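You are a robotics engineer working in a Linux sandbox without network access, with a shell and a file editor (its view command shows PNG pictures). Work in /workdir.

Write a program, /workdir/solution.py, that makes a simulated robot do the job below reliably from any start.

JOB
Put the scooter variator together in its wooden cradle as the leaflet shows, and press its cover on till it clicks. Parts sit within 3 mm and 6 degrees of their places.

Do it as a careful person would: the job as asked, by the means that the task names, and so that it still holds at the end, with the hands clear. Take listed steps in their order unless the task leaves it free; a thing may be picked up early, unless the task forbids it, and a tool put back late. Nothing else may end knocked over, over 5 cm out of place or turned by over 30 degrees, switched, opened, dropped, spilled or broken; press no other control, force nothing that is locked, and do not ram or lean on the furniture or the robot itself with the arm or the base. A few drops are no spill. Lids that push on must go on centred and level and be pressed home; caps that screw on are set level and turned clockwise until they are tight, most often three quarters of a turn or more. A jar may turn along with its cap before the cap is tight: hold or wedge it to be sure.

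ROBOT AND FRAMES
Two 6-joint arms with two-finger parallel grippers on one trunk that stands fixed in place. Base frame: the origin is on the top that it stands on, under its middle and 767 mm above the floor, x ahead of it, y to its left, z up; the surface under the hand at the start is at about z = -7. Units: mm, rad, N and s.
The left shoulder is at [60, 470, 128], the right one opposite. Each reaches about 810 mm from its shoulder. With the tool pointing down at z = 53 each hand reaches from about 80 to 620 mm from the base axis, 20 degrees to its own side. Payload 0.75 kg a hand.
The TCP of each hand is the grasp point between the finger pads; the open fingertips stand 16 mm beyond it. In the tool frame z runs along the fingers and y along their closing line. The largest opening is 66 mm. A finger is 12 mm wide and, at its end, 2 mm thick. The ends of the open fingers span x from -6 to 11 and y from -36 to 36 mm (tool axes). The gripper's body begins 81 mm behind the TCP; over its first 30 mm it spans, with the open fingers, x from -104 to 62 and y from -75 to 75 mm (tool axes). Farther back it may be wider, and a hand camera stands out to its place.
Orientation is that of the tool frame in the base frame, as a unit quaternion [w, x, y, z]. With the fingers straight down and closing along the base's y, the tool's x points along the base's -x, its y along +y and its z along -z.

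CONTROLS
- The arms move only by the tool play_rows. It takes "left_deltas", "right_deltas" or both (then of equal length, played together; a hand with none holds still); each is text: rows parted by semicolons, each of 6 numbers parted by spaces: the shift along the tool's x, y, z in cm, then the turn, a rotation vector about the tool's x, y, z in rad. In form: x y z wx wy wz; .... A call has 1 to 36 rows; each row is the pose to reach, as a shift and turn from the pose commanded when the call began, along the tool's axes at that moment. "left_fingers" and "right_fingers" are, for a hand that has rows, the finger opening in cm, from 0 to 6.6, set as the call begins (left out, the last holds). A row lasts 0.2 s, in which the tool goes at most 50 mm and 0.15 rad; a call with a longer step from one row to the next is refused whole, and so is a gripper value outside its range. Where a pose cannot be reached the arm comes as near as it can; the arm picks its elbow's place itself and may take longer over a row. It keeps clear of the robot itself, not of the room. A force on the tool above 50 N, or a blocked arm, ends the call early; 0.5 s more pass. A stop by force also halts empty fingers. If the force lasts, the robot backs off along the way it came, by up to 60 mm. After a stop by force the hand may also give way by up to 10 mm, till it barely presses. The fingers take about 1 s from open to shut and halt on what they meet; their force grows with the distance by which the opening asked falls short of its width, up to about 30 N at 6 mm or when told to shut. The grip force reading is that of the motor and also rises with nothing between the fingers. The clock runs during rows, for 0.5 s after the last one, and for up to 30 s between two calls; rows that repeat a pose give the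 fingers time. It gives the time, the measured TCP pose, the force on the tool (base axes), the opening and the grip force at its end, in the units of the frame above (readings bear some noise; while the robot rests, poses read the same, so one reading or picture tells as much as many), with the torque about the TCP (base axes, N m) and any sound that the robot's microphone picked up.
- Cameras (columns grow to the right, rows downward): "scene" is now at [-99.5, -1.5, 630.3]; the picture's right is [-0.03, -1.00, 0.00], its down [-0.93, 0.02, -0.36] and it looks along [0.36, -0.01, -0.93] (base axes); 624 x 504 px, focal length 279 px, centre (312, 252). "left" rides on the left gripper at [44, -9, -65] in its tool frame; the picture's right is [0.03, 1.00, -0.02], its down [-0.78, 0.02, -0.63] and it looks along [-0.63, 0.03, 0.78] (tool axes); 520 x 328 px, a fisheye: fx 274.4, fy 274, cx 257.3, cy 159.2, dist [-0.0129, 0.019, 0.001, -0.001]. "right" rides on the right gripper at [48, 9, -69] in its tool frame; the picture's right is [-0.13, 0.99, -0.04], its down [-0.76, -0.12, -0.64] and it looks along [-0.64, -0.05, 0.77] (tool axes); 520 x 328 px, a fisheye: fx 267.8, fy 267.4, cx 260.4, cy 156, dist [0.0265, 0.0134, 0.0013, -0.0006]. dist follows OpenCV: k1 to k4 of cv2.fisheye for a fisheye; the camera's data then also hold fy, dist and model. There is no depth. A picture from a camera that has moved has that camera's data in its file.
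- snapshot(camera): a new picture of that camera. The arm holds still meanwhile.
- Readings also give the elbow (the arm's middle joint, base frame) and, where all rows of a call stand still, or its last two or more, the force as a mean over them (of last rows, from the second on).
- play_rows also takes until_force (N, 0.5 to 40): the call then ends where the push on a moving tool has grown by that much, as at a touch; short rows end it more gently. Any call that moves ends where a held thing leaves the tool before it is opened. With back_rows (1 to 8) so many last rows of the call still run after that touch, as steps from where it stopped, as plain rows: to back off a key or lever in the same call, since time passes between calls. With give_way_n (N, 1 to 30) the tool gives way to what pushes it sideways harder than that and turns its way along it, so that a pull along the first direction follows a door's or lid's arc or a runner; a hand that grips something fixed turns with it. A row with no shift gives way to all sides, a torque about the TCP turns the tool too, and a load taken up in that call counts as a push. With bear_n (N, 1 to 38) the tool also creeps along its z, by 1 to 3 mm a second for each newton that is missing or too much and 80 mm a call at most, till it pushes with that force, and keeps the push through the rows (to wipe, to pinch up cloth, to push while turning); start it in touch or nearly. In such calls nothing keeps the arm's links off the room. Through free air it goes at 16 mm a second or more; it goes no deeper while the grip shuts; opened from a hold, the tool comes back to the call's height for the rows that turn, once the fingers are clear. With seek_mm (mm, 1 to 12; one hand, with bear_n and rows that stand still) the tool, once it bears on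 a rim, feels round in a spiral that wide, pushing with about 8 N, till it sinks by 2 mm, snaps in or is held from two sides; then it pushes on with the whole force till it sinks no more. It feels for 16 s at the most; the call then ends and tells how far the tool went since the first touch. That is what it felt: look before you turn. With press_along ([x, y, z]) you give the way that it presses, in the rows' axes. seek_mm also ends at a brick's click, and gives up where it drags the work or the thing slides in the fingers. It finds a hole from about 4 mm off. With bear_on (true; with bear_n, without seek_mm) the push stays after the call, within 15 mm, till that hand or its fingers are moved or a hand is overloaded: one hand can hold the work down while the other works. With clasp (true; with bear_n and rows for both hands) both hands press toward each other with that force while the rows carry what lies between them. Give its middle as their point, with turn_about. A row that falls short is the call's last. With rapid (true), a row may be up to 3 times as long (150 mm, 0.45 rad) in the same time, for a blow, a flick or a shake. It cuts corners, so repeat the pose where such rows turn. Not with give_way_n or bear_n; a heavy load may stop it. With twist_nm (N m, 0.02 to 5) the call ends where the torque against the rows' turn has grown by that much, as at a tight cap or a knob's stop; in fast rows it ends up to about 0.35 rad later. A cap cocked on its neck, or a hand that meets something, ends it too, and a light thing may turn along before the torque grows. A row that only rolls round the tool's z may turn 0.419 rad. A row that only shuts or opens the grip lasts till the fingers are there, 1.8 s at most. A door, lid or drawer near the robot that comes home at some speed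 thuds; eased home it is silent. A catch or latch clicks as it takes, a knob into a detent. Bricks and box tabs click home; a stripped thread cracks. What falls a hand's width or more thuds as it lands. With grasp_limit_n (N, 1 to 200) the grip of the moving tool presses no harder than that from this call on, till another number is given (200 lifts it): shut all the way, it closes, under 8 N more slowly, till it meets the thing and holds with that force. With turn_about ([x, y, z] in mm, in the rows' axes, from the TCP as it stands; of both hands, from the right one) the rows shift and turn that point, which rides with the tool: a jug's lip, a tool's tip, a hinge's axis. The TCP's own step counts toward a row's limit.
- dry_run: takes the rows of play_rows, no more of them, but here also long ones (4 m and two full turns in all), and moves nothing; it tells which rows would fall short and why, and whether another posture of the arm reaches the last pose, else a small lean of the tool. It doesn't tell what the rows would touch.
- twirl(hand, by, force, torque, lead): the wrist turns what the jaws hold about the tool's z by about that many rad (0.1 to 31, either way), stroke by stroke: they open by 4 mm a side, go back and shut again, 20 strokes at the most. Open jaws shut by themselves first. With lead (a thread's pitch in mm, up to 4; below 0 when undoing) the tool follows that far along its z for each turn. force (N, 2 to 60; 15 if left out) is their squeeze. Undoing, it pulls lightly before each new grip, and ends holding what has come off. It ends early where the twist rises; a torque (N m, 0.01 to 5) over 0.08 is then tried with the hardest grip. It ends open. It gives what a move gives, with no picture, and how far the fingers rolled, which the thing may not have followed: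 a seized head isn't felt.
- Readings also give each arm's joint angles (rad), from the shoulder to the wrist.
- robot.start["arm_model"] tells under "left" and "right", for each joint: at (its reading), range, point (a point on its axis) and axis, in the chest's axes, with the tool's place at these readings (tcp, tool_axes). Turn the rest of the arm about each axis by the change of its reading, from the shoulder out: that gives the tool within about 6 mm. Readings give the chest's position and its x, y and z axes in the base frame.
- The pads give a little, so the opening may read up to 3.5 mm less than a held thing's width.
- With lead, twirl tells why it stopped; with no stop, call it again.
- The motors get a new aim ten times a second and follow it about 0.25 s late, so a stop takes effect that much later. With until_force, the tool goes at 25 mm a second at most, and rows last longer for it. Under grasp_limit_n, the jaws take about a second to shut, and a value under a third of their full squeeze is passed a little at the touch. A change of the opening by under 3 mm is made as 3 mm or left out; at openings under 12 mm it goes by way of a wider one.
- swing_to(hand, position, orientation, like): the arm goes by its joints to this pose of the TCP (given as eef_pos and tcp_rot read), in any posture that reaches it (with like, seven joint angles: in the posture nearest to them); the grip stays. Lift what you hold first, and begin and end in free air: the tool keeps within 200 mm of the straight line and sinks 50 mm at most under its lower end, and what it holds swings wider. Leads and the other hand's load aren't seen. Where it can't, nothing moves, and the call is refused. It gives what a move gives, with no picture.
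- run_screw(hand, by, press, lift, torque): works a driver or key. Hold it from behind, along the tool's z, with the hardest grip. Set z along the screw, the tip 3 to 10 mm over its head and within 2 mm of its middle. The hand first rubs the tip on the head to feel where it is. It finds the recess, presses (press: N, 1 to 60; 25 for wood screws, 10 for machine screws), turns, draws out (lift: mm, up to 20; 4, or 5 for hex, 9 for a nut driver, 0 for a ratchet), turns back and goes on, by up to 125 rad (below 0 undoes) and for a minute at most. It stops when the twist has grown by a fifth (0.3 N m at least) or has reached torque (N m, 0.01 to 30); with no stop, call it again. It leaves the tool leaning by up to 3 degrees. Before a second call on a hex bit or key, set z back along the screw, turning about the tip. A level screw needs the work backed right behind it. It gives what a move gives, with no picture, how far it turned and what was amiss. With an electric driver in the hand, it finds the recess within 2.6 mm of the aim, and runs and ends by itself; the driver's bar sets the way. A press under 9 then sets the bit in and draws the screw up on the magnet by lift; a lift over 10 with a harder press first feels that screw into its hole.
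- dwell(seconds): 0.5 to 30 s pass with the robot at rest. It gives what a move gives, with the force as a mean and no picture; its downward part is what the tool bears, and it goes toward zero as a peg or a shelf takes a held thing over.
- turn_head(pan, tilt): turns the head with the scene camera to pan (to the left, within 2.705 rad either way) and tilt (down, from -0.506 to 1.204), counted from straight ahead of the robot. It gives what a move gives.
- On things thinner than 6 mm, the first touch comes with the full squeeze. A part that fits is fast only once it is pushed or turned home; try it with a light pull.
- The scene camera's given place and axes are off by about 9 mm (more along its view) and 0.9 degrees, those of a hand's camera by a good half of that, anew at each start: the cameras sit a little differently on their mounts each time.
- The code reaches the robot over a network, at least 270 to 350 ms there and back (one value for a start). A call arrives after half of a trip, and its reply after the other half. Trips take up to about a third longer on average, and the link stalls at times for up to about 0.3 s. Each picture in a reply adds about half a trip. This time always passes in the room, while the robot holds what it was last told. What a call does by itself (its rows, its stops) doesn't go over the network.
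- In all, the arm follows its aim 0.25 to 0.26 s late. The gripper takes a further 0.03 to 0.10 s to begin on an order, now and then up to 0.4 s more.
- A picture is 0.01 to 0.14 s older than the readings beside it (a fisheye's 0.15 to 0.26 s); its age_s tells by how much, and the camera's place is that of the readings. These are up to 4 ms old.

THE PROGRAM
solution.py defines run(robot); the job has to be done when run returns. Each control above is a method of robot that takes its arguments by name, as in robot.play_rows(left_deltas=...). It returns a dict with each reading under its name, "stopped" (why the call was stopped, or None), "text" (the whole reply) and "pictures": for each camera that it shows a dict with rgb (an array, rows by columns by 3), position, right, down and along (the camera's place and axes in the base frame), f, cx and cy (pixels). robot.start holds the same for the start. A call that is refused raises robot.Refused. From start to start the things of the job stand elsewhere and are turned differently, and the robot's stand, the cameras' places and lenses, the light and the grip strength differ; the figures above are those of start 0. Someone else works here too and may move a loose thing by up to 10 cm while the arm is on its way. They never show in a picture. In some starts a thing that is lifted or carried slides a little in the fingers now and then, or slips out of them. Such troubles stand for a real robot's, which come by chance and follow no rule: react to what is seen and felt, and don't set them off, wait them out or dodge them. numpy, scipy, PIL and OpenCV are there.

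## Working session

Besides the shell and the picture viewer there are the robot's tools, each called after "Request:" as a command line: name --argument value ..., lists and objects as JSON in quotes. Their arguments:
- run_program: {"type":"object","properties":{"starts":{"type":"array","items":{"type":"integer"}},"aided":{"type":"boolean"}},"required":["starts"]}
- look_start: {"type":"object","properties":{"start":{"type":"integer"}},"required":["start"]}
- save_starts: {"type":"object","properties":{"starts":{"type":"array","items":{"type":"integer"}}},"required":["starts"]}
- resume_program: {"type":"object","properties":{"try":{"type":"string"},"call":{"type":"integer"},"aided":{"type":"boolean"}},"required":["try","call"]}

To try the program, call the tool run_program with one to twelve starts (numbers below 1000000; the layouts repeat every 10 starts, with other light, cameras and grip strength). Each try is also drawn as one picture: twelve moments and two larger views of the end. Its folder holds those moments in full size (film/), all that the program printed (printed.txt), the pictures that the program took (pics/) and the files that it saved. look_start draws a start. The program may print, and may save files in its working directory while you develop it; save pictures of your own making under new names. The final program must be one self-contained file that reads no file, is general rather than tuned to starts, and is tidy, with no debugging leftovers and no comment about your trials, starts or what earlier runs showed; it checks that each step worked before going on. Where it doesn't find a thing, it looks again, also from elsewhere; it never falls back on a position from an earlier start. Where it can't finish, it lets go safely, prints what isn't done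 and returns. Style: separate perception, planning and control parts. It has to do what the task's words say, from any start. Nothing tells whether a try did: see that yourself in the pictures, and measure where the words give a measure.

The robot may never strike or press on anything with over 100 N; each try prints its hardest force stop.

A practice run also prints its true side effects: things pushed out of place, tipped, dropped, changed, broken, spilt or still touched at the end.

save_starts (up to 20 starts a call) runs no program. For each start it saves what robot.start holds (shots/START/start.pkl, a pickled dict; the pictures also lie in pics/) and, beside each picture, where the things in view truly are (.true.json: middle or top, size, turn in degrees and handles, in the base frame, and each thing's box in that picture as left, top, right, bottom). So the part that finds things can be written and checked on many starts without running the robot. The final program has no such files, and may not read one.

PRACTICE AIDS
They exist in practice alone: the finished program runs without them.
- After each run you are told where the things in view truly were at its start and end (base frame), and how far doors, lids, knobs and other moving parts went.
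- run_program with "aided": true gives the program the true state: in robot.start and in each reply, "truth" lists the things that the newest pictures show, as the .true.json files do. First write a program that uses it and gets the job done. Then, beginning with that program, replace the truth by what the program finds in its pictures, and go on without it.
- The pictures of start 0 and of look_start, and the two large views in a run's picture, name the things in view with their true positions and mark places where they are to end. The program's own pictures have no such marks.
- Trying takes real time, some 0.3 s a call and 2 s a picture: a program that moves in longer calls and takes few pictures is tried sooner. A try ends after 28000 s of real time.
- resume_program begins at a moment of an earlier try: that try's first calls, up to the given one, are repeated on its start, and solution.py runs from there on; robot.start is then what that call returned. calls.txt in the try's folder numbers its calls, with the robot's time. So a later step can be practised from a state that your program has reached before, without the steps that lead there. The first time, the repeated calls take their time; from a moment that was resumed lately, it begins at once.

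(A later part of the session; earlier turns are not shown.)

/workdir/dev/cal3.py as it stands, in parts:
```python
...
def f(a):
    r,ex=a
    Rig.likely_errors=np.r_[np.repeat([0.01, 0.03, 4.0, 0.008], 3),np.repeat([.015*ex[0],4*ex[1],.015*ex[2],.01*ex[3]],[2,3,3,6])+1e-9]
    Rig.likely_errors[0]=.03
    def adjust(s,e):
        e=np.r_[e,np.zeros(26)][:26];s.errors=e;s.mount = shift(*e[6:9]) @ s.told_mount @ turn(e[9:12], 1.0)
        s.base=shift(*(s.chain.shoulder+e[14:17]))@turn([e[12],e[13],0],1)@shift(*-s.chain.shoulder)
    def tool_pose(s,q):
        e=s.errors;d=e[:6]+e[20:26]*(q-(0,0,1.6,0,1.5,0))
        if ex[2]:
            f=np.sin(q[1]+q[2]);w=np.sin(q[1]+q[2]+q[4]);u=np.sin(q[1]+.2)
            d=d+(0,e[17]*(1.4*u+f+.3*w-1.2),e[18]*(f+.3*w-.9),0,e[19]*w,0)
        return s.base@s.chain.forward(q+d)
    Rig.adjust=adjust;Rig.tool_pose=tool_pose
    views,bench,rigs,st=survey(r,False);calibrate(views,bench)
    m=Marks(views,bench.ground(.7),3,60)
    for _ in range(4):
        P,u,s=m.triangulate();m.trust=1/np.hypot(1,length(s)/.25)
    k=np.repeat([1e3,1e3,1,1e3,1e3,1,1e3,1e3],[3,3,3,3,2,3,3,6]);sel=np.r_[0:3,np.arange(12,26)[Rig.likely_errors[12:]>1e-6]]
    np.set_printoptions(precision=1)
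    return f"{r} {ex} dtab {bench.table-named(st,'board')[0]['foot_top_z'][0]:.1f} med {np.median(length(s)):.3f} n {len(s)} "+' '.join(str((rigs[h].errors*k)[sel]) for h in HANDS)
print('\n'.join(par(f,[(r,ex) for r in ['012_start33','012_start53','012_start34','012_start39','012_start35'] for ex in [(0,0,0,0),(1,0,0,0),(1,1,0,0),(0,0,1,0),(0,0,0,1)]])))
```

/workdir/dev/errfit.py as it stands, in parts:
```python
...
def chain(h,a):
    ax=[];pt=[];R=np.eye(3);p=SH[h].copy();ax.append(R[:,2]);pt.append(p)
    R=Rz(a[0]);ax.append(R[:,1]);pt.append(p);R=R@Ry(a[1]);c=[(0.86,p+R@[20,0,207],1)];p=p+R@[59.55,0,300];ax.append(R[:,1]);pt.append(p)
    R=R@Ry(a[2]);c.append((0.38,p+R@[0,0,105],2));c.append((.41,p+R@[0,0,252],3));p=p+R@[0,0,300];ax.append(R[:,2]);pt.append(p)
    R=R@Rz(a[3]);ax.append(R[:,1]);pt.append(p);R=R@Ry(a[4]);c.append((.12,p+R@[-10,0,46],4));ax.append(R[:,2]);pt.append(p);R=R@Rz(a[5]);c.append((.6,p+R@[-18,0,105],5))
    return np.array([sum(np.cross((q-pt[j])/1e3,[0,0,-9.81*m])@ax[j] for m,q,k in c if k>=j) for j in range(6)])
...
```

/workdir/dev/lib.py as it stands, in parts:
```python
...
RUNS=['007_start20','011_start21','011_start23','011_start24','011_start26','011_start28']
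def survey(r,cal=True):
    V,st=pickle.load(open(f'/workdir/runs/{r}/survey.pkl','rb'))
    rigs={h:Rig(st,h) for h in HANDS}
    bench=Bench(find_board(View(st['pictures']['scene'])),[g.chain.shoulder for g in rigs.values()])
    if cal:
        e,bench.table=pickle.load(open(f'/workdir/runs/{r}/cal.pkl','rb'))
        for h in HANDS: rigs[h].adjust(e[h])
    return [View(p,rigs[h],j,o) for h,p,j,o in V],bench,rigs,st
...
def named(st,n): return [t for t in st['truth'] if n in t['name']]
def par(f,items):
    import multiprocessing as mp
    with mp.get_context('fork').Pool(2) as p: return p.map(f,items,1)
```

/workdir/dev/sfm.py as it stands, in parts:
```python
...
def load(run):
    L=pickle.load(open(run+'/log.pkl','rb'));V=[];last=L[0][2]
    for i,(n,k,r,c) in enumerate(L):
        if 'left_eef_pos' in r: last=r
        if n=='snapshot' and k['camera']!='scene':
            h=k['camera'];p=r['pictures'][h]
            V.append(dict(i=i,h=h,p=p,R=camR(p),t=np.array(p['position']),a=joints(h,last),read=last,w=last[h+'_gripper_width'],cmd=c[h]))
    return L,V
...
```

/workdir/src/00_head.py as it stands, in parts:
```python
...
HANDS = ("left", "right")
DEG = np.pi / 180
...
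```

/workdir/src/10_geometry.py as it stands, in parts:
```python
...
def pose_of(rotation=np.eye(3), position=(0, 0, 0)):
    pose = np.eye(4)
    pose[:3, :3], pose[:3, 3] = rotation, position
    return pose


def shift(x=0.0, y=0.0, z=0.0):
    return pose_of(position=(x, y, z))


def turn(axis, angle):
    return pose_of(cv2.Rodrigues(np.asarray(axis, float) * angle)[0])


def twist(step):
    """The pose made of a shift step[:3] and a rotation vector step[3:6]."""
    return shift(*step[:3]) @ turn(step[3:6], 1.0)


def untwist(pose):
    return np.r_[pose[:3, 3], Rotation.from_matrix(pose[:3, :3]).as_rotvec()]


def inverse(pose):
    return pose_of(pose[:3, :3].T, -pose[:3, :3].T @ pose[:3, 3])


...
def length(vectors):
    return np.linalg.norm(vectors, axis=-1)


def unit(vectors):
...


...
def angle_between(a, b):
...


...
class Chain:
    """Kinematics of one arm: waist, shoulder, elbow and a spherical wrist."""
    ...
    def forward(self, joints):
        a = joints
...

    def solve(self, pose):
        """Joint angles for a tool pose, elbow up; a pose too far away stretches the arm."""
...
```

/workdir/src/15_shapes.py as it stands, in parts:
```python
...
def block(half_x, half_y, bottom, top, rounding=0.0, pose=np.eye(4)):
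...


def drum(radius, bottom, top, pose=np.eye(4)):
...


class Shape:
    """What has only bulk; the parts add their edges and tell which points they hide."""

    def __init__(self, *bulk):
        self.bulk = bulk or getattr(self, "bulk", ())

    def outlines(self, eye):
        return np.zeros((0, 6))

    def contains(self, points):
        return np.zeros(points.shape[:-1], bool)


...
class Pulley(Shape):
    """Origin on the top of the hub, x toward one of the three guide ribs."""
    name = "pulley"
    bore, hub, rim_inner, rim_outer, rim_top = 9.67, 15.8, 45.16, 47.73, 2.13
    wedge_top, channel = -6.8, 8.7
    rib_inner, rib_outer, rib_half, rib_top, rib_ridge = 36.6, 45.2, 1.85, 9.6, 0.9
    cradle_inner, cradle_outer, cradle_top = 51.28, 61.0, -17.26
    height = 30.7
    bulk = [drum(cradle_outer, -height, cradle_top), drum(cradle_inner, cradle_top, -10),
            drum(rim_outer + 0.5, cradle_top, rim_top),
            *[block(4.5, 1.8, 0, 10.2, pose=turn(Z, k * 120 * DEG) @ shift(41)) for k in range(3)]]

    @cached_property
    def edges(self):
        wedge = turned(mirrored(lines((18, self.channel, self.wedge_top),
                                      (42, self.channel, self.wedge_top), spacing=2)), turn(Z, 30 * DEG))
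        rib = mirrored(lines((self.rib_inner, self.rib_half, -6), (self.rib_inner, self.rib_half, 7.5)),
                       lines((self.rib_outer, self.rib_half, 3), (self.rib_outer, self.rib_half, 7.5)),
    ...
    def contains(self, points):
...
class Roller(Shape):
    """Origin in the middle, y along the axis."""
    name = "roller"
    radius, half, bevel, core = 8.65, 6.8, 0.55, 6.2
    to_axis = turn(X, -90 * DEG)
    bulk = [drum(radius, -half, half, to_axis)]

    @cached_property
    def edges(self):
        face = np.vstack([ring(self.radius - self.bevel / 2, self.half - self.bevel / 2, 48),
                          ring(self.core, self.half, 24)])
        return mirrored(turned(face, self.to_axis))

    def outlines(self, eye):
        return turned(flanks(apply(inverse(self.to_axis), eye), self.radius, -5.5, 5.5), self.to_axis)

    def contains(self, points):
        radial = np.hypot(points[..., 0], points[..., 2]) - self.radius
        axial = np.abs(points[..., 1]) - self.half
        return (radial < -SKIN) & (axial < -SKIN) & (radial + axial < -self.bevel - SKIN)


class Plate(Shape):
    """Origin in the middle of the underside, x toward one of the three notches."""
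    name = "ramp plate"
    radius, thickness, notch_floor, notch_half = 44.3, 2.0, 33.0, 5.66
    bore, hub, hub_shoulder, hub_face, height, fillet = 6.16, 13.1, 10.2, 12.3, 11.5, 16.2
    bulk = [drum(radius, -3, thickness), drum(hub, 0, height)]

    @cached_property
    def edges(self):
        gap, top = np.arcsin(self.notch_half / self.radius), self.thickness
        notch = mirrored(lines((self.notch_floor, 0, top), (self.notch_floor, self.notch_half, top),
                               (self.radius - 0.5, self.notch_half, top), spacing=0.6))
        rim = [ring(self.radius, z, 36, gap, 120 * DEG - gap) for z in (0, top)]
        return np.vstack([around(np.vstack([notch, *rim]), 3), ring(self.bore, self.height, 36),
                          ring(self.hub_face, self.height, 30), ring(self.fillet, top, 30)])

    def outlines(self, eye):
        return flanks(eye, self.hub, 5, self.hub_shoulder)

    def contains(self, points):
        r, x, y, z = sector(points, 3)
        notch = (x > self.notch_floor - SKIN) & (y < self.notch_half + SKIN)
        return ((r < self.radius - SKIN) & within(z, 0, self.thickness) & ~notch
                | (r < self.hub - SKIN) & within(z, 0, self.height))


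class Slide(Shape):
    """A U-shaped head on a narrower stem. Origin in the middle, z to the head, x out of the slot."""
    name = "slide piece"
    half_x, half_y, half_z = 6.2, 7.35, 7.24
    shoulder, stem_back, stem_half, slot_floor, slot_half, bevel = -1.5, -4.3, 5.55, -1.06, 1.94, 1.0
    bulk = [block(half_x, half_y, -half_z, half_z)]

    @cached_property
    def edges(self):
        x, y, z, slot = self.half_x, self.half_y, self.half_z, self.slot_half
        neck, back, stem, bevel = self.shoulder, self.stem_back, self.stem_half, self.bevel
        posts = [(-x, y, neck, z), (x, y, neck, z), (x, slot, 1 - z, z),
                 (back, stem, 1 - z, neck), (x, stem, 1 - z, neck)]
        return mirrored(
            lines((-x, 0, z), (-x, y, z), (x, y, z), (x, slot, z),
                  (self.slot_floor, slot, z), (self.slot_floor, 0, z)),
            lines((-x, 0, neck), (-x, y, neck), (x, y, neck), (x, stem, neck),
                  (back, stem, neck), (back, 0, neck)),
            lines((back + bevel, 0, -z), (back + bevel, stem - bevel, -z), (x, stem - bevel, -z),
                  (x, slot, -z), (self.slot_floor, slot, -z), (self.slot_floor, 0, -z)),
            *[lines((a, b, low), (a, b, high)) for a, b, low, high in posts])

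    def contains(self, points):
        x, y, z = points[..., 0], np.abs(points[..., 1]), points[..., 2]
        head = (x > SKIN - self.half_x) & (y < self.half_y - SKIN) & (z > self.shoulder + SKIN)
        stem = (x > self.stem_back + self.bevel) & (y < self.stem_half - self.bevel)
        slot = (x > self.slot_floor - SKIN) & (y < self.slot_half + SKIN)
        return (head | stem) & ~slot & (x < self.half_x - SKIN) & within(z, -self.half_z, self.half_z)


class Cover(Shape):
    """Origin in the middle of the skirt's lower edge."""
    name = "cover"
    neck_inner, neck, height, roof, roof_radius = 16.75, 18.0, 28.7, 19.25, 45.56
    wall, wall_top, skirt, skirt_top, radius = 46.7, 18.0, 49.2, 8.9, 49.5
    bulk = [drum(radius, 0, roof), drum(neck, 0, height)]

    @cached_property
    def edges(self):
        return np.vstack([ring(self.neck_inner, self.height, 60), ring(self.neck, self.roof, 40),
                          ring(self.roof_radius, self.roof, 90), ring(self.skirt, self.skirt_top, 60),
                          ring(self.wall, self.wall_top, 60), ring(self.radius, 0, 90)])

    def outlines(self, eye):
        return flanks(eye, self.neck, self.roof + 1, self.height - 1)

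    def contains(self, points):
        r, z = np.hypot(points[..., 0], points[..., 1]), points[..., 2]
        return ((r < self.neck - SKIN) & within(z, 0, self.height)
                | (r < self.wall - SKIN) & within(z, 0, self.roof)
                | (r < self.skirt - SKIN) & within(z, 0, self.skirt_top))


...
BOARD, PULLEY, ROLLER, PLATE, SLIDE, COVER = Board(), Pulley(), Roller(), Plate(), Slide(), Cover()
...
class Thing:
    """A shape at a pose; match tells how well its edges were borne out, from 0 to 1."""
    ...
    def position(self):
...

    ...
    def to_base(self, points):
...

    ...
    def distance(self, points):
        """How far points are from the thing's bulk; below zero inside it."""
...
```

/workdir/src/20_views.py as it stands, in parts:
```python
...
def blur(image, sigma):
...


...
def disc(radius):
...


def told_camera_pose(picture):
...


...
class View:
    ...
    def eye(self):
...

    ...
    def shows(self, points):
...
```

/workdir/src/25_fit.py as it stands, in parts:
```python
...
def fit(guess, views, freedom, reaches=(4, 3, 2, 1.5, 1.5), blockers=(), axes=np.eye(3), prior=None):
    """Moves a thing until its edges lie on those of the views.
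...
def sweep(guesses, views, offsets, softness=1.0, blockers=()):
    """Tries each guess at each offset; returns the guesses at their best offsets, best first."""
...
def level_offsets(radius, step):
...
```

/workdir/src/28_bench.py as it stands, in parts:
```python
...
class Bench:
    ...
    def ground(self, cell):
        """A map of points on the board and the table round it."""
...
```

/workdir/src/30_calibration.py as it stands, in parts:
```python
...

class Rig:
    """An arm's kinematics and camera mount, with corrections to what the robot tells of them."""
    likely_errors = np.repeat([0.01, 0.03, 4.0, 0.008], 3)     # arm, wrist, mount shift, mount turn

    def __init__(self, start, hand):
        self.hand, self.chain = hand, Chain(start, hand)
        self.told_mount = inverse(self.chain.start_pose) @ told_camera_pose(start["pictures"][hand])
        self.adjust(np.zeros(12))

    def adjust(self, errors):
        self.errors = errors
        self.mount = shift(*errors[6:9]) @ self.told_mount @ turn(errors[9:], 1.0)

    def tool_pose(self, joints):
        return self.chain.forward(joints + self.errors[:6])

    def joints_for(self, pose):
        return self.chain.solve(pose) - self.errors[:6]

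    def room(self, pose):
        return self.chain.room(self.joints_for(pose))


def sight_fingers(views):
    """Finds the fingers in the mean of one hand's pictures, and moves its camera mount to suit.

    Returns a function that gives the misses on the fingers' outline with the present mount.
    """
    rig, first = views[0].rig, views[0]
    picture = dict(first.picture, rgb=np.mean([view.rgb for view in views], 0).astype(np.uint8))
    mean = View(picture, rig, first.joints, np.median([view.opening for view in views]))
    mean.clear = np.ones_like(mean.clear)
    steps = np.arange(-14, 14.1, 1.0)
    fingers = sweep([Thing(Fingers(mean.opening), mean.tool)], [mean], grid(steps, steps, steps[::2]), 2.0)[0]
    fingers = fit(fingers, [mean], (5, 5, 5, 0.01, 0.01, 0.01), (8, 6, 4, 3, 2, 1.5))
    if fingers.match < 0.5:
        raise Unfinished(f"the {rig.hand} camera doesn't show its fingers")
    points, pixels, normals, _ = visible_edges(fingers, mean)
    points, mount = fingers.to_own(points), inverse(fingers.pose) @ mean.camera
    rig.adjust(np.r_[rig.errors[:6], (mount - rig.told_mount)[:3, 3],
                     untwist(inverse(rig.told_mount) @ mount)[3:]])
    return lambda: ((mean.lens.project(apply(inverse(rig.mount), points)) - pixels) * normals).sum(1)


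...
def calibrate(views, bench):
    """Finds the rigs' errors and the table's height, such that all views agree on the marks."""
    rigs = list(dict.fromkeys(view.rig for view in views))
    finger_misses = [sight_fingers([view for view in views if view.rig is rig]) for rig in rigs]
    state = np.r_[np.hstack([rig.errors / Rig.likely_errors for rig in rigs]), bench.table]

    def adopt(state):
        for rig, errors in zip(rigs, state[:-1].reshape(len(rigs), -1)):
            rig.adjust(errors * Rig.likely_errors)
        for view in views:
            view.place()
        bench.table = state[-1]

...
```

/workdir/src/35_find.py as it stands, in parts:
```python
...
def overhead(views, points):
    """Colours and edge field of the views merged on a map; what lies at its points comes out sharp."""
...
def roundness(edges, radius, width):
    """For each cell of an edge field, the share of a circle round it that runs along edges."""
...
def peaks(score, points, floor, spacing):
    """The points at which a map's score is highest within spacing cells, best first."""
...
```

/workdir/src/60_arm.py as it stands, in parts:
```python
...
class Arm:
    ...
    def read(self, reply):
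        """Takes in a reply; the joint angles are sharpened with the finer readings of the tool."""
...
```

```bash
cd /workdir; export OMP_NUM_THREADS=1 OPENBLAS_NUM_THREADS=1; python - <<'E'
s=open('src/15_shapes.py').read()
s=s.replace('''class Shape:
''','''def rests(period, step, *poses):
    """The given poses over a point on the ground, each turned in steps (degrees)."""
    return [turn(Z, angle * DEG) @ pose for pose in poses for angle in np.arange(0, period, step)]


class Shape:
''',1)
s=s.replace('''    height = 30.7
''','''    height = 30.7
    count, girth, rests = 1, cradle_outer, rests(120, 6, shift(z=height))
''')
s=s.replace('''    bulk = [drum(radius, -half, half, to_axis)]
''','''    count, girth, rests = 6, 7.5, rests(180, 15, shift(z=radius)) + [shift(z=half) @ to_axis]
    bulk = [drum(radius, -half, half, to_axis)]
''')
s=s.replace('''    bulk = [drum(radius, -3, thickness), drum(hub, 0, height)]
''','''    count, girth, rests = 1, radius, rests(120, 6, shift(z=10), shift())
    bulk = [drum(radius, 0, thickness), drum(hub, 0, height)]
''')
s=s.replace('''    bulk = [block(half_x, half_y, -half_z, half_z)]
''','''    count, girth = 3, 7.5
    rests = rests(360, 15, shift(z=half_z), shift(z=half_z) @ turn(Y, np.pi),
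                  shift(z=half_x) @ turn(Y, np.pi / 2), shift(z=half_x) @ turn(Y, -np.pi / 2),
                  shift(z=half_y) @ turn(X, np.pi / 2), shift(z=half_y) @ turn(X, -np.pi / 2))
    bulk = [block(half_x, half_y, -half_z, half_z)]
''')
s=s.replace('''    bulk = [drum(radius, 0, roof), drum(neck, 0, height)]
''','''    count, girth, rests = 1, 48.0, [shift()]
    bulk = [drum(radius, 0, roof), drum(neck, 0, height)]
''')
open('src/15_shapes.py','w').write(s)
E
cat >> src/35_find.py <<'E'
def likely_spots(shape, scale, colours, edges, points):
    """Points of a merged map that have the shape's girth and, for small parts, its colour."""
    cell = length(points[1, 0, :2] - points[0, 0, :2])
    score = np.maximum(roundness(edges, shape.girth * scale / cell, (1 + shape.girth / 40) / cell), 0)
    if shape is ROLLER:
        yellow = blur(colours[..., :2].min(2) - colours[..., 2], 3 / cell)
        score *= np.clip(cv2.morphologyEx(yellow, cv2.MORPH_TOPHAT, disc(round(15 / cell))) / 90, 0, 1) ** 2
    if shape is SLIDE:
        white = blur(colours.min(2), 3 / cell) - blur(colours.min(2), 9 / cell)
        score *= np.sqrt(np.clip(white / 30, 0.15, 2))
    return peaks(score, points, 0.12, round(shape.girth / cell))


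def best_views(views, point, blockers, count=4):
    """Near views of a point, from different sides."""
    def hidden(view):
        sight = point + np.outer(np.arange(10, 120, 3), unit(view.eye - point))
        return any(body.contains(sight).any() for body in blockers)

    def appeal(view):
        novelty = min([0.7, *(angle_between(view.eye - point, other.eye - point) for other in chosen)])
        return (0.4 + novelty) / length(view.eye - point) ** 2

    chosen, rest = [], [view for view in views if view.shows(point) and unit(view.eye - point)[2] > 0.35
                        and not hidden(view)]
    while rest and len(chosen) < count:
        chosen.append(rest.pop(np.argmax([appeal(view) for view in rest])))
    return chosen


def locate(shape, scale, ground, views, blockers=(), radius=4.5):
    """The way of resting near a point on the ground that the views bear out best."""
    guesses = [Thing(shape, pose_of(rest[:3, :3], ground + scale * rest[:3, 3]), scale) for rest in shape.rests]
    rivals = []
    for guess in sweep(guesses, views, level_offsets(radius, 1.5), 1.0, blockers):
        if len(rivals) < 6 and all(length(untwist(inverse(rival.pose) @ guess.pose)[3:]) > 0.6 for rival in rivals):
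            rivals.append(guess)
    fits = [fit(guess, views, (3, 3, 2, 0.02, 0.02, 0.2), (3, 2, 1.5, 1.5), blockers) for guess in rivals]
    fits.sort(key=lambda thing: -thing.evidence)
    fits[0].second = fits[1].evidence if len(fits) > 1 else 0
    return fits[0]


E
cat > dev/det.py <<'E'
from lib import *
def f(r):
    views,bench,rigs,st=survey(r);t0=time.time()
    g=bench.ground(1.25)+(0,0,13.5);c,e=overhead(views,g);out=r;found=[];scale=1.02
    for shape,n in ((PULLEY,'pulley'),(COVER,'cover'),(PLATE,'ramp'),(ROLLER,'roller'),(SLIDE,'slide')):
        P=likely_spots(shape,scale,c,e,g);TT=named(st,n);out+='\n  %s %d:'%(n,len(P))
        P=P[np.min([b.distance(P) for b in [bench.leaflet]+bench.fixtures+found],0)>3]
        R=[]
        for p in P[:shape.count+3]:
            V=best_views(views,p,found)
            if not V: continue
            t=locate(shape,scale,p-(0,0,13.5),V,found)
            if shape is PULLEY: t=fit(t,best_views(views,p,[],10),(2,2,2,.01,.01,.05,.03))
            R.append(t)
            d=[length(t.position[:2]-x['centre'][:2]) for x in TT]
            out+=' %s%.2f(%.0f/%.0f)'%('*' if d and min(d)<3 else '',t.match,t.evidence,getattr(t,'second',0))
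        R=sorted(R,key=lambda t:-t.match)[:shape.count];found+=R
        if shape is PULLEY: scale=R[0].scale;out+=' scale %.3f %.3f'%(scale,named(st,'board')[0]['size'][0]/534)
    pickle.dump([(t.shape.name,t.pose,t.scale) for t in found],open(f'runs/{r}/found.pkl','wb'))
    return out+' t%.0f'%(time.time()-t0)
print('\n'.join(par(f,RUNS[::2])))
E
python dev/det.py
```

```text
007_start20
  pulley 22: *0.68(1652/0) 0.08(-1275/0) 0.08(-266/0) 0.03(-1743/0) scale 1.002 1.000
  cover 28: *0.86(692/0) 0.33(35/0) 0.27(-14/0) 0.09(-256/0)
  ramp 34: *0.81(1093/322) 0.16(-148/-204) 0.24(-56/-103) 0.09(-387/-388)
  roller 6: 0.85(241/241) *0.74(195/195) *0.77(196/196) *0.82(224/223) *0.79(218/218) 0.85(282/281)
  slide 47: *0.70(305/179) 0.27(-4/-9) *0.53(185/49) 0.13(-112/-126) 0.18(-40/-47) 0.14(-65/-71) t27
011_start23
  pulley 26: *0.50(789/0) 0.11(-743/0) 0.07(-438/0) 0.02(-1745/0) scale 1.036 1.047
  cover 31: *0.80(636/0) 0.29(-6/0) 0.16(-132/0) 0.10(-236/0)
  ramp 35: *0.74(685/242) 0.14(-227/-279) 0.18(-146/-233) 0.07(-346/-368)
  roller 6: 0.81(213/199) *0.85(217/217) 0.80(259/136) 0.81(238/236) *0.79(238/235) 0.79(234/230)
  slide 44: *0.52(157/117) 0.71(338/218) 0.54(209/187) 0.13(-84/-84) 0.18(-60/-76) 0.20(-55/-56) t29
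011_start26
  pulley 22: *0.72(1884/0) 0.07(-1300/0) 0.09(-434/0) 0.02(-1753/0) scale 1.015 1.017
  cover 28: *0.87(693/0) 0.40(116/0) 0.18(-123/0) 0.16(-146/0)
  ramp 32: *0.82(1049/454) 0.15(-209/-265) 0.10(-342/-364) 0.11(-298/-308)
  roller 6: 0.86(256/193) 0.82(220/220) 0.84(255/109) *0.79(218/104) 0.75(209/187) 0.73(193/33)
  slide 38: *0.61(206/134) 0.66(278/222) 0.73(324/249) 0.21(-14/-18) 0.13(-105/-113) 0.22(-45/-65) t28
012_start31
  pulley 23: *0.71(1858/0) 0.03(-1258/0) 0.08(-386/0) 0.04(-719/0) scale 0.994 0.994
  cover 29: *0.85(682/0) 0.25(-55/0) 0.18(-97/0) 0.07(-250/0)
  ramp 32: *0.74(750/292) 0.17(-143/-144) 0.09(-266/-269) 0.08(-366/-372)
  roller 6: 0.78(241/240) 0.78(248/128) *0.76(224/224) 0.81(261/258) 0.78(243/242) 0.73(198/194)
  slide 39: 0.73(380/239) 0.71(334/203) 0.12(-54/-65) 0.09(-61/-65) 0.09(-80/-83) 0.25(-35/-44) t27
012_start33
  pulley 25: *0.70(1819/0) 0.12(-858/0) 0.07(-421/0) 0.05(-1541/0) scale 1.047 1.047
  cover 30: *0.85(711/0) 0.27(-31/0) 0.19(-102/0) 0.09(-232/0)
  ramp 36: *0.80(938/289) 0.14(-209/-240) 0.13(-234/-280) 0.06(-357/-365)
  roller 6: 0.82(237/181) 0.86(285/133) 0.85(260/260) *0.81(238/238) 0.81(259/249) 0.79(255/248)
  slide 42: 0.53(123/66) 0.65(228/140) 0.22(-13/-16) *0.43(112/102) 0.15(-100/-113) 0.21(-65/-65) t27
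012_start35
  pulley 24: *0.71(1936/0) 0.13(-982/0) 0.10(-236/0) 0.07(-1423/0) scale 1.028 1.028
  cover 29: 0.84(695/0) 0.36(76/0) 0.22(-63/0) 0.09(-277/0)
  ramp 38: 0.78(849/344) 0.17(-126/-182) 0.24(-60/-110) 0.11(-363/-447)
  roller 6: *0.87(258/113) *0.83(221/106) *0.81(221/128) *0.83(225/225) *0.83(235/233) *0.77(234/234)
  slide 52: *0.76(378/235) *0.75(371/201) *0.78(405/291) 0.21(-15/-16) 0.20(-24/-29) 0.16(-85/-97) t26
012_start38
  pulley 22: 0.69(1938/0) 0.08(-1009/0) 0.06(-291/0) 0.02(-1767/0) scale 1.015 1.009
  cover 26: 0.84(787/0) 0.24(-72/0) 0.16(-96/0) 0.11(-228/0)
  ramp 32: 0.76(937/260) 0.14(-203/-220) 0.12(-235/-284) 0.09(-320/-341)
  roller 6: 0.87(249/249) 0.85(224/224) 0.81(238/105) 0.77(197/193) 0.78(193/85) 0.77(205/200)
  slide 35: 0.61(211/126) 0.79(402/296) 0.67(280/243) 0.19(-47/-51) 0.16(-87/-101) 0.22(-50/-59) t28
012_start50
  pulley 18: *0.73(1964/0) 0.05(-937/0) 0.06(-354/0) 0.03(-1160/0) scale 0.999 1.000
  cover 29: *0.84(672/0) 0.35(41/0) 0.19(-89/0) 0.09(-246/0)
  ramp 31: *0.79(684/254) 0.15(-170/-206) 0.10(-311/-357) 0.09(-312/-323)
  roller 6: 0.83(252/252) 0.86(283/280) 0.79(207/206) *0.86(241/241) *0.74(192/190) *0.77(225/223)
  slide 42: 0.73(309/165) 0.28(-13/-24) 0.25(-44/-63) 0.17(-87/-98) 0.43(108/86) 0.25(-37/-47) t31
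012_start60
  pulley 21: *0.71(1476/0) 0.09(-1105/0) 0.08(-336/0) 0.03(-1512/0) scale 1.001 1.000
  cover 25: *0.84(644/0) 0.29(-9/0) 0.19(-73/0) 0.13(-222/0)
  ramp 33: *0.79(906/253) 0.15(-133/-161) 0.13(-220/-262) 0.08(-431/-472)
  roller 6: 0.86(255/255) *0.74(212/211) *0.82(238/238) *0.75(203/202) *0.82(246/245) 0.34(19/7)
  slide 48: *0.50(163/50) *0.70(304/201) *0.51(191/191) 0.19(-30/-43) 0.15(-88/-91) 0.28(-5/-16) t25
```

```bash
cd /workdir; export OMP_NUM_THREADS=1 OPENBLAS_NUM_THREADS=1; python - <<'E'
s=open('dev/cal3.py').read()
i=s.index("    k=np.repeat([1e3")
s=s[:i]+'''    k=np.repeat([1e3,1e3,1,1e3,1e3,1,1e3,1e3],[3,3,3,3,2,3,3,6]);sel=np.r_[0:3,np.arange(12,26)[Rig.likely_errors[12:]>1e-6]]
    np.set_printoptions(precision=1);E=[];Q=[]
    for n,pose,sc in pickle.load(open(f'runs/{r}/found.pkl','rb')):
        sh={x.name:x for x in (PULLEY,COVER,PLATE,ROLLER,SLIDE)}[n]
        t=fit(Thing(sh,pose,sc),best_views(views,pose[:3,3],[],8),(3,3,3,.02,.02,.2))
        c=t.to_base((0,0,{PULLEY:-9.5,COVER:14.35,PLATE:5.75}.get(sh,0)))
        TT=np.array([x['centre'] for x in named(st,n)]);d=c-TT;j=length(d).argmin()
        if length(d[j])<8 and t.match>.45: E.append(d[j]);Q.append(TT[j])
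    E=np.array(E);Q=np.array(Q);Q=Q-Q.mean(0)
    A=np.vstack([np.c_[np.eye(3),np.cross(np.eye(3),q).T] for q in Q]);x=np.linalg.lstsq(A,E.ravel(),rcond=None)[0]
    return f"{r[-2:]} {ex} med {np.median(length(s)):.3f} err {x[:3]}{x[3:]*1e3} res {(E-(A@x).reshape(-1,3)).std(0)} "+' '.join(str((rigs[h].errors*k)[sel]) for h in HANDS)
print('\\n'.join(par(f,[(r,ex) for r in ['012_start33','011_start26','012_start38','012_start35','012_start31','007_start20'] for ex in [(0,0,0,0),(1,0,0,0),(0,0,1,0),(1,0,1,1)]])))
'''
open('dev/cal3.py','w').write(s)
E
python dev/cal3.py 2>&1 | tail -30
```

```text
33 (0, 0, 0, 0) med 0.153 err [ 2.5 -1.8 -3.8][ 0.1 12.9 -2.5] res [0.3 0.4 0.3] [ 9.3 14.5  1. ] [ 0.6 10.7  4.5]
33 (1, 0, 0, 0) med 0.158 err [ 3.8 -2.1 -1.1][ 1.4  1.3 -2.8] res [0.3 0.3 0.2] [  8.9  13.8   1.8  -1.  -13.1] [-0.3  4.9  6.2 -2.  -6.5]
33 (0, 0, 1, 0) med 0.144 err [ 2.3 -1.9 -3.3][-0.2 11.6 -2.8] res [0.3 0.4 0.3] [ 8.8 11.5  2.3  0.8 -0.1  0.7] [ 0.9  8.7  5.6  0.6 -0.  -1.4]
33 (1, 0, 1, 1) med 0.122 err [ 3.6 -2.7 -0.4][ 1.7 -0.8 -3.8] res [0.3 0.4 0.2] [  6.6  13.4   1.   -1.9 -13.8 -10.9   8.4  -4.   -1.   14.3   0.2   1.   -1.2  -0.4] [ 0.9  2.6  9.5 -2.4 -6.6 -4.3  2.3  2.3 -1.1  3.9 -2.5  1.   1.7  0. ]
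26 (0, 0, 0, 0) med 0.277 err [-2.9  0.8  0.3][-3.9 -2.2 15.1] res [0.5 0.3 0.4] [37.4  2.6 -4. ] [ 1.  -4.6 -5.9]
26 (1, 0, 0, 0) med 0.211 err [-4.3  0.3 -4.9][0. 0. 0.] res [0. 0. 0.] [30.  -3.7 -3.5 13.3 21. ] [  6.  -11.4  -4.5 -11.2  20.2]
26 (0, 0, 1, 0) med 0.150 err [-5.5  0.5  2.2][-3.7 -7.6 12.6] res [0.4 0.9 0.5] [29.5 -2.7  1.1  7.7 -1.6 -1.9] [  6.9 -13.9   0.5   3.9   8.2  -6.5]
26 (1, 0, 1, 1) med 0.139 err [-6.  -0.   1.6][ 1.8 -1.5 11.1] res [0.4 0.9 0.2] [ 26.9  -0.2   2.   -1.7  -1.   14.2 -12.7   1.4  -0.2 -15.7  -3.5  -0.2  -1.   -0.1] [  4.6 -14.5   2.9   0.7  11.7  -1.4 -13.7  11.5   0.    2.4  -2.1  -0.9   7.7   0.2]
38 (0, 0, 0, 0) med 0.154 err [4.4 2.3 0.8][ 2.9  0.1 11.7] res [0.3 0.4 0.2] [ 9.4 -3.2 -4. ] [ 2.5  5.3 -2. ]
38 (1, 0, 0, 0) med 0.145 err [4.  2.7 0.1][ 0.3  0.6 13.1] res [0.3 0.4 0.3] [10.6 -3.2 -4.2  0.4  6.2] [ 4.3  6.6 -1.7 -0.3 -5.1]
38 (0, 0, 1, 0) med 0.135 err [4.2 2.3 1.5][ 2.7 -1.  11.4] res [0.3 0.4 0.2] [ 9.2 -4.7 -4.   0.7 -5.4  1.1] [  3.2   2.7  -0.7   0.6 -12.2   2.2]
38 (1, 0, 1, 1) med 0.107 err [4.  2.6 1. ][ 0.1 -0.9 13.5] res [0.3 0.4 0.3] [11.3 -6.3 -4.6  1.4  6.3 -6.6 -1.8 -3.4  0.8  9.1  0.1  1.2 -3.5  0.2] [ -3.4   3.1  -1.5   0.4  -4.5  14.  -20.6   5.8   6.2 -12.7   2.7   1.4   2.7   1. ]
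35 (0, 0, 0, 0) med 0.152 err [-0.9 -1.  -2.1][  1.4   5.6 -10.5] res [0.2 0.3 0.2] [-21.2  14.1  -4.4] [-12.8   5.9   4.6]
35 (1, 0, 0, 0) med 0.135 err [ 0.1 -0.7  0.1][  1.7  -3.1 -10.2] res [0.2 0.3 0.2] [-20.6   9.7  -3.2   2.3  -8.1] [-12.6  11.1   4.6   5.2 -11. ]
35 (0, 0, 1, 0) med 0.134 err [-0.9 -1.  -2.4][  1.7   5.8 -10.5] res [0.2 0.3 0.3] [-20.9  16.7  -5.6  -0.4  -8.8   1.8] [-12.6   7.2   4.4  -0.6  -7.4   1.3]
35 (1, 0, 1, 1) med 0.104 err [ 0.1 -0.8 -0.2][ 1.3 -1.6 -9.5] res [0.2 0.3 0.2] [-21.    8.8  -3.    4.1  -5.2  -0.4  -4.4  -1.6  -0.8  -1.5  -0.9   1.6  -1.6  -0.2] [-16.9   9.6   6.    4.1 -10.8 -15.    4.9   0.3   3.2  18.4   0.3   2.8   1.3  -0.6]
31 (0, 0, 0, 0) med 0.180 err [ 3.   0.1 -0.3][ 0.2 -2.3 -8.3] res [0.2 0.3 0.2] [-9.2 -2.   2.6] [-30.   -2.    0.2]
31 (1, 0, 0, 0) med 0.172 err [ 2.1  0.7 -2.1][-1.9  4.9 -8. ] res [0.2 0.3 0.3] [ -8.3 -11.6   3.2   8.5  13.4] [-27.7  -0.6   0.4  -0.1   1.8]
31 (0, 0, 1, 0) med 0.155 err [ 2.5 -0.1  2.3][-0.8 -5.2 -9.7] res [0.2 0.3 0.2] [-10.2  -9.8   4.    2.5   4.9  -3.3] [-29.1 -11.8   4.1   4.1  -1.    0.1]
31 (1, 0, 1, 1) med 0.119 err [2.2 0.6 1.4][-1.9 -0.8 -8.9] res [0.2 0.4 0.1] [ -8.5 -11.7   3.8   3.3   6.8   6.5  -1.9  -0.4   0.4  -5.5  -0.6   1.9   1.1   0.6] [-26.6  -4.1   4.    4.6  -1.6   0.8  -1.2   1.9  -0.9   0.4  -1.5   0.3   1.3  -0.5]
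20 (0, 0, 0, 0) med 0.125 err [-2.2  0.9 -0.3][4.1 1.1 3.2] res [0.3 0.3 0.4] [ 1.6 -1.3  1.9] [1.4 3.2 2.8]
20 (1, 0, 0, 0) med 0.122 err [-2.1  1.  -0.5][ 0.7 -0.8  3.7] res [0.3 0.2 0.4] [ 2.4 -0.6  1.7 -0.5  1.5] [ 2.8  3.6  2.9 -1.5 -6.3]
20 (0, 0, 1, 0) med 0.114 err [-2.7  0.7  0.3][3.8 0.7 2.6] res [0.3 0.3 0.4] [ 0.5 -3.   2.4  0.2  0.2 -1. ] [ 2.6  0.4  4.4  1.4 -1.7 -0.4]
20 (1, 0, 1, 1) med 0.106 err [-2.2  0.4  0.5][ 0.7 -2.2  2.9] res [0.3 0.2 0.4] [ 0.9  1.3 -0.4 -2.2 -0.5 -3.7  2.  -3.4 -0.6  5.2  0.7  0.4 -1.3  0.1] [ 1.9  2.1  5.9  0.4 -7.  -6.9  3.3 -4.9  0.8  7.2 -2.6  0.1 -4.4 -0.1]
```

```bash
cd /workdir; export OMP_NUM_THREADS=1 OPENBLAS_NUM_THREADS=1; python - <<'E'
s=open('src/30_calibration.py').read()
s=s.replace('''        self.adjust(np.zeros(12))

    def adjust(self, errors):
        self.errors = errors
''','''        self.adjust(np.zeros(12))

    def adjust(self, errors, stand=np.eye(4)):
        self.errors, self.stand = errors, stand
''')
s=s.replace("return self.chain.forward(joints + self.errors[:6])","return self.stand @ self.chain.forward(joints + self.errors[:6])")
s=s.replace("return self.chain.solve(pose) - self.errors[:6]","return self.chain.solve(inverse(self.stand) @ pose) - self.errors[:6]")
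s=s.replace('''"""Finds the rigs' errors and the table's height, such that all views agree on the marks."""''','''"""Finds the rigs' errors, the stand's tilt and the table's height, such that all views agree."""''')
s=s.replace("for rig in rigs]), bench.table]","for rig in rigs]), 0, 0, bench.table]")
s=s.replace('''state[:-1].reshape(len(rigs), -1)):
            rig.adjust(errors * Rig.likely_errors)''','''state[:-3].reshape(len(rigs), -1)):
            rig.adjust(errors * Rig.likely_errors, turn((*state[-3:-1], 0), 0.01))''')
open('src/30_calibration.py','w').write(s)
s=open('dev/cal3.py').read()
s=s.replace("def adjust(s,e):","def adjust(s,e,stand=np.eye(4)):").replace("s.base=shift","s.base=stand@shift")
s=s.replace("[(0,0,0,0),(1,0,0,0),(0,0,1,0),(1,0,1,1)]","[(0,0,0,0),(0,.5,0,0),(.2,.5,.3,0)]").replace("'012_start38',","'012_start36',")
open('dev/cal3.py','w').write(s)
E
cp runs/011_start26/found.pkl runs/012_start36/; python dev/cal3.py 2>&1 | tail -30
```

```text
33 (0, 0, 0, 0) med 0.160 err [ 2.4 -1.8 -0.7][ 0.5  2.9 -2.2] res [0.3 0.4 0.3] [ 9.8 12.4  1.9] [0.4 8.5 5.5]
33 (0, 0.5, 0, 0) med 0.157 err [ 2.3 -1.7 -0.2][ 0.4  1.4 -2.7] res [0.3 0.3 0.3] [ 8.8 11.3  1.9  0.   0.5  0.2] [ 0.9  7.2  5.  -0.  -0.5 -0.2]
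33 (0.2, 0.5, 0.3, 0) med 0.141 err [ 2.4 -2.3  0.6][ 1.2 -0.2 -3.5] res [0.3 0.3 0.2] [ 8.1 16.3  0.5 -3.6 -2.9  0.   0.3  0.5 -0.2  0.5  0.1] [-0.2  7.2  6.5  2.6  1.8 -0.  -0.3 -0.5  1.3  2.8 -2.5]
26 (0, 0, 0, 0) med 0.274 err [-2.8  0.6 -1.4][-0.8  5.2 14.9] res [0.4 0.3 0.4] [37.1  4.2 -4.7] [ 1.1 -3.8 -6.2]
26 (0, 0.5, 0, 0) med 0.161 err [-4.5  1.  -1. ][-1.7  2.6 10.7] res [0.2 0.3 0.3] [27.7  1.7 -5.7  0.2  2.7  0.4] [ 6.3 -8.8 -4.  -0.2 -2.7 -0.4]
26 (0.2, 0.5, 0.3, 0) med 0.131 err [-4.8  1.   0.6][ 0.8 -2.  11.2] res [0.2 0.2 0.2] [27.  -1.1 -2.3 -0.7 -4.9  0.2  2.3 -0.2  3.3 -6.8  0.3] [ 5.3 -8.7 -4.1  1.1  5.4 -0.2 -2.3  0.2 -0.5 -7.6 -0.2]
36 (0, 0, 0, 0) med 0.294 err [-3.   0.6 -2.8][-0.1  5.2 14.5] res [0.5 0.3 0.5] [36.5  3.   0.7] [ 1.3 -2.4 -4.6]
36 (0, 0.5, 0, 0) med 0.158 err [-4.7  0.8 -0.8][-0.4 -1.2 10.9] res [0.3 0.3 0.3] [27.  -1.2 -1.5  0.2  2.8  0.3] [ 5.9 -7.2 -4.5 -0.2 -2.8 -0.3]
36 (0.2, 0.5, 0.3, 0) med 0.132 err [-5.   0.9  0.2][ 1.3 -2.8 10.9] res [0.3 0.3 0.3] [26.1 -0.4 -0.6 -0.2 -4.9  0.1  2.3  0.1  3.3 -3.5 -1.7] [  5.  -10.2  -3.7   0.1   5.3  -0.1  -2.3  -0.1   0.7  -4.    1.2]
35 (0, 0, 0, 0) med 0.142 err [-1.1 -1.   0.5][  2.4  -2.6 -10.5] res [0.2 0.3 0.2] [-21.1  12.7  -3.7] [-13.    5.3   4.7]
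35 (0, 0.5, 0, 0) med 0.133 err [-1.1 -1.1  0.3][  2.3  -2.9 -10.1] res [0.2 0.3 0.2] [-20.5  10.   -3.1  -0.2  -0.2  -1.3] [-12.7   8.1   5.3   0.2   0.2   1.3]
35 (0.2, 0.5, 0.3, 0) med 0.124 err [-1.2 -0.8  0.8][ 1.7 -2.4 -9.5] res [0.2 0.3 0.2] [-19.6   8.7  -2.2  -0.3   1.6  -0.2  -0.2  -1.5   1.1  -4.8   0.5] [-12.1  13.3   3.9   3.7  -2.4   0.2   0.2   1.5  -0.6   0.9  -1.3]
31 (0, 0, 0, 0) med 0.186 err [ 3.1  0.1 -1.6][-0.6  2.  -8.3] res [0.2 0.3 0.1] [-9.1 -0.8  1.6] [-30.   -1.5   0.5]
31 (0, 0.5, 0, 0) med 0.154 err [2.8 0.3 0.1][-0.8 -1.1 -9.1] res [0.2 0.3 0.3] [-10.   -9.1   3.   -0.2   1.   -1.2] [-28.3  -3.4   0.4   0.2  -1.    1.2]
31 (0.2, 0.5, 0.3, 0) med 0.138 err [2.4 0.4 1.1][-2.3  0.2 -8.2] res [0.2 0.3 0.1] [ -8.6 -11.1   3.9  -0.9   5.4  -0.2   0.5  -1.1   2.3   1.6  -1.6] [-26.9  -2.    2.    3.6  -5.2   0.2  -0.5   1.1   2.1   1.   -0.9]
20 (0, 0, 0, 0) med 0.121 err [-2.4  0.9 -0.2][ 2.1 -2.4  3.2] res [0.3 0.2 0.4] [1.1 0.5 1. ] [2.1 4.  3.3]
20 (0, 0.5, 0, 0) med 0.118 err [-2.6  1.   0. ][ 1.9 -2.4  3. ] res [0.2 0.2 0.4] [0.5 1.8 0.8 0.  0.2 0.8] [ 2.6  2.   3.  -0.  -0.2 -0.8]
20 (0.2, 0.5, 0.3, 0) med 0.111 err [-2.7  0.8  0.7][ 0.9 -2.7  3.2] res [0.3 0.2 0.4] [ 1.3  1.8  0.8 -1.8  2.   0.  -0.1  0.4  0.3 -1.1 -0.9] [ 2.8  1.8  4.5  0.7 -2.3 -0.   0.1 -0.4  1.4 -0.3 -0.6]
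```

```bash
cd /workdir; export OMP_NUM_THREADS=1 OPENBLAS_NUM_THREADS=1; python - <<'E'
s=open('src/30_calibration.py').read()
i=s.index('class Rig');j=s.index('def sight_fingers')
s=s[:i]+'''class Rig:
    """An arm's kinematics and camera mount, with corrections to what the robot tells of them."""
    likely_errors = np.r_[0.03, 0.01, 0.01, 0.03, 0.03, 0.03,       # zeros of the joints
                          4.0, 4.0, 4.0, 0.008, 0.008, 0.008,       # shift and turn of the camera
                          2.0, 2.0, 2.0, 0.003, 0.003,              # shift and tilt of the shoulder
                          0.005, 0.005, 0.005]                      # bending under the arm's weight

    def __init__(self, start, hand):
        self.hand, self.chain = hand, Chain(start, hand)
        self.told_mount = inverse(self.chain.start_pose) @ told_camera_pose(start["pictures"][hand])
        self.adjust(np.zeros_like(self.likely_errors))

    def adjust(self, errors, stand=np.eye(4)):
        shoulder = shift(*self.chain.shoulder)
        self.errors = errors
        self.mount = shift(*errors[6:9]) @ self.told_mount @ turn(errors[9:12], 1.0)
        self.base = stand @ shoulder @ twist([*errors[12:17], 0]) @ inverse(shoulder)

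    def offsets(self, joints):
        upper, fore, hand = np.sin(np.cumsum(joints[[1, 2, 4]]) + (0.2, 0, 0))
        shoulder, elbow, wrist = self.errors[17:] * (1.4 * upper + fore + 0.3 * hand - 1.2, fore + 0.3 * hand - 0.9, hand)
        return self.errors[:6] + (0, shoulder, elbow, 0, wrist, 0)

    def tool_pose(self, joints):
        return self.base @ self.chain.forward(joints + self.offsets(joints))

    def joints_for(self, pose):
        joints = self.chain.solve(inverse(self.base) @ pose)
        return joints - self.offsets(joints - self.errors[:6])

    def room(self, pose):
        return self.chain.room(self.joints_for(pose))


'''+s[j:]
s=s.replace("untwist(inverse(rig.told_mount) @ mount)[3:]])","untwist(inverse(rig.told_mount) @ mount)[3:], rig.errors[12:]])")
open('src/30_calibration.py','w').write(s)
s=open('dev/lib.py').read()
s=s.replace("for h in HANDS: rigs[h].adjust(e[h])","for h in HANDS: vars(rigs[h]).update(e[h])")
s+='''
def save_cal(path,rigs,bench): pickle.dump(({h:{k:vars(rigs[h])[k] for k in ('errors','mount','base')} for h in HANDS},bench.table),open(path,'wb'))
'''
open('dev/lib.py','w').write(s)
E
cat > dev/cal2.py <<'E'
from lib import *
def f(r):
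    views,bench,rigs,st=survey(r,False);t=time.time()
    calibrate(views,bench);save_cal(f'runs/{r}/cal.pkl',rigs,bench)
    return '%s %.0fs dtab %.1f'%(r[-2:],time.time()-t,bench.table-named(st,'board')[0]['foot_top_z'][0])
print(' | '.join(par(f,RUNS)))
E
python dev/cal2.py
```

```text
20 11s dtab 0.7 | 21 11s dtab 0.7 | 23 10s dtab 0.0 | 24 11s dtab -0.1 | 26 11s dtab 1.3 | 28 10s dtab 0.6 | 31 10s dtab 1.0 | 32 11s dtab 1.6 | 33 10s dtab 0.5 | 34 10s dtab -0.9 | 35 10s dtab 1.1 | 36 10s dtab 0.7 | 38 11s dtab 0.4 | 39 11s dtab 1.4 | 50 10s dtab 1.3 | 53 10s dtab 0.3 | 60 10s dtab -0.1
```

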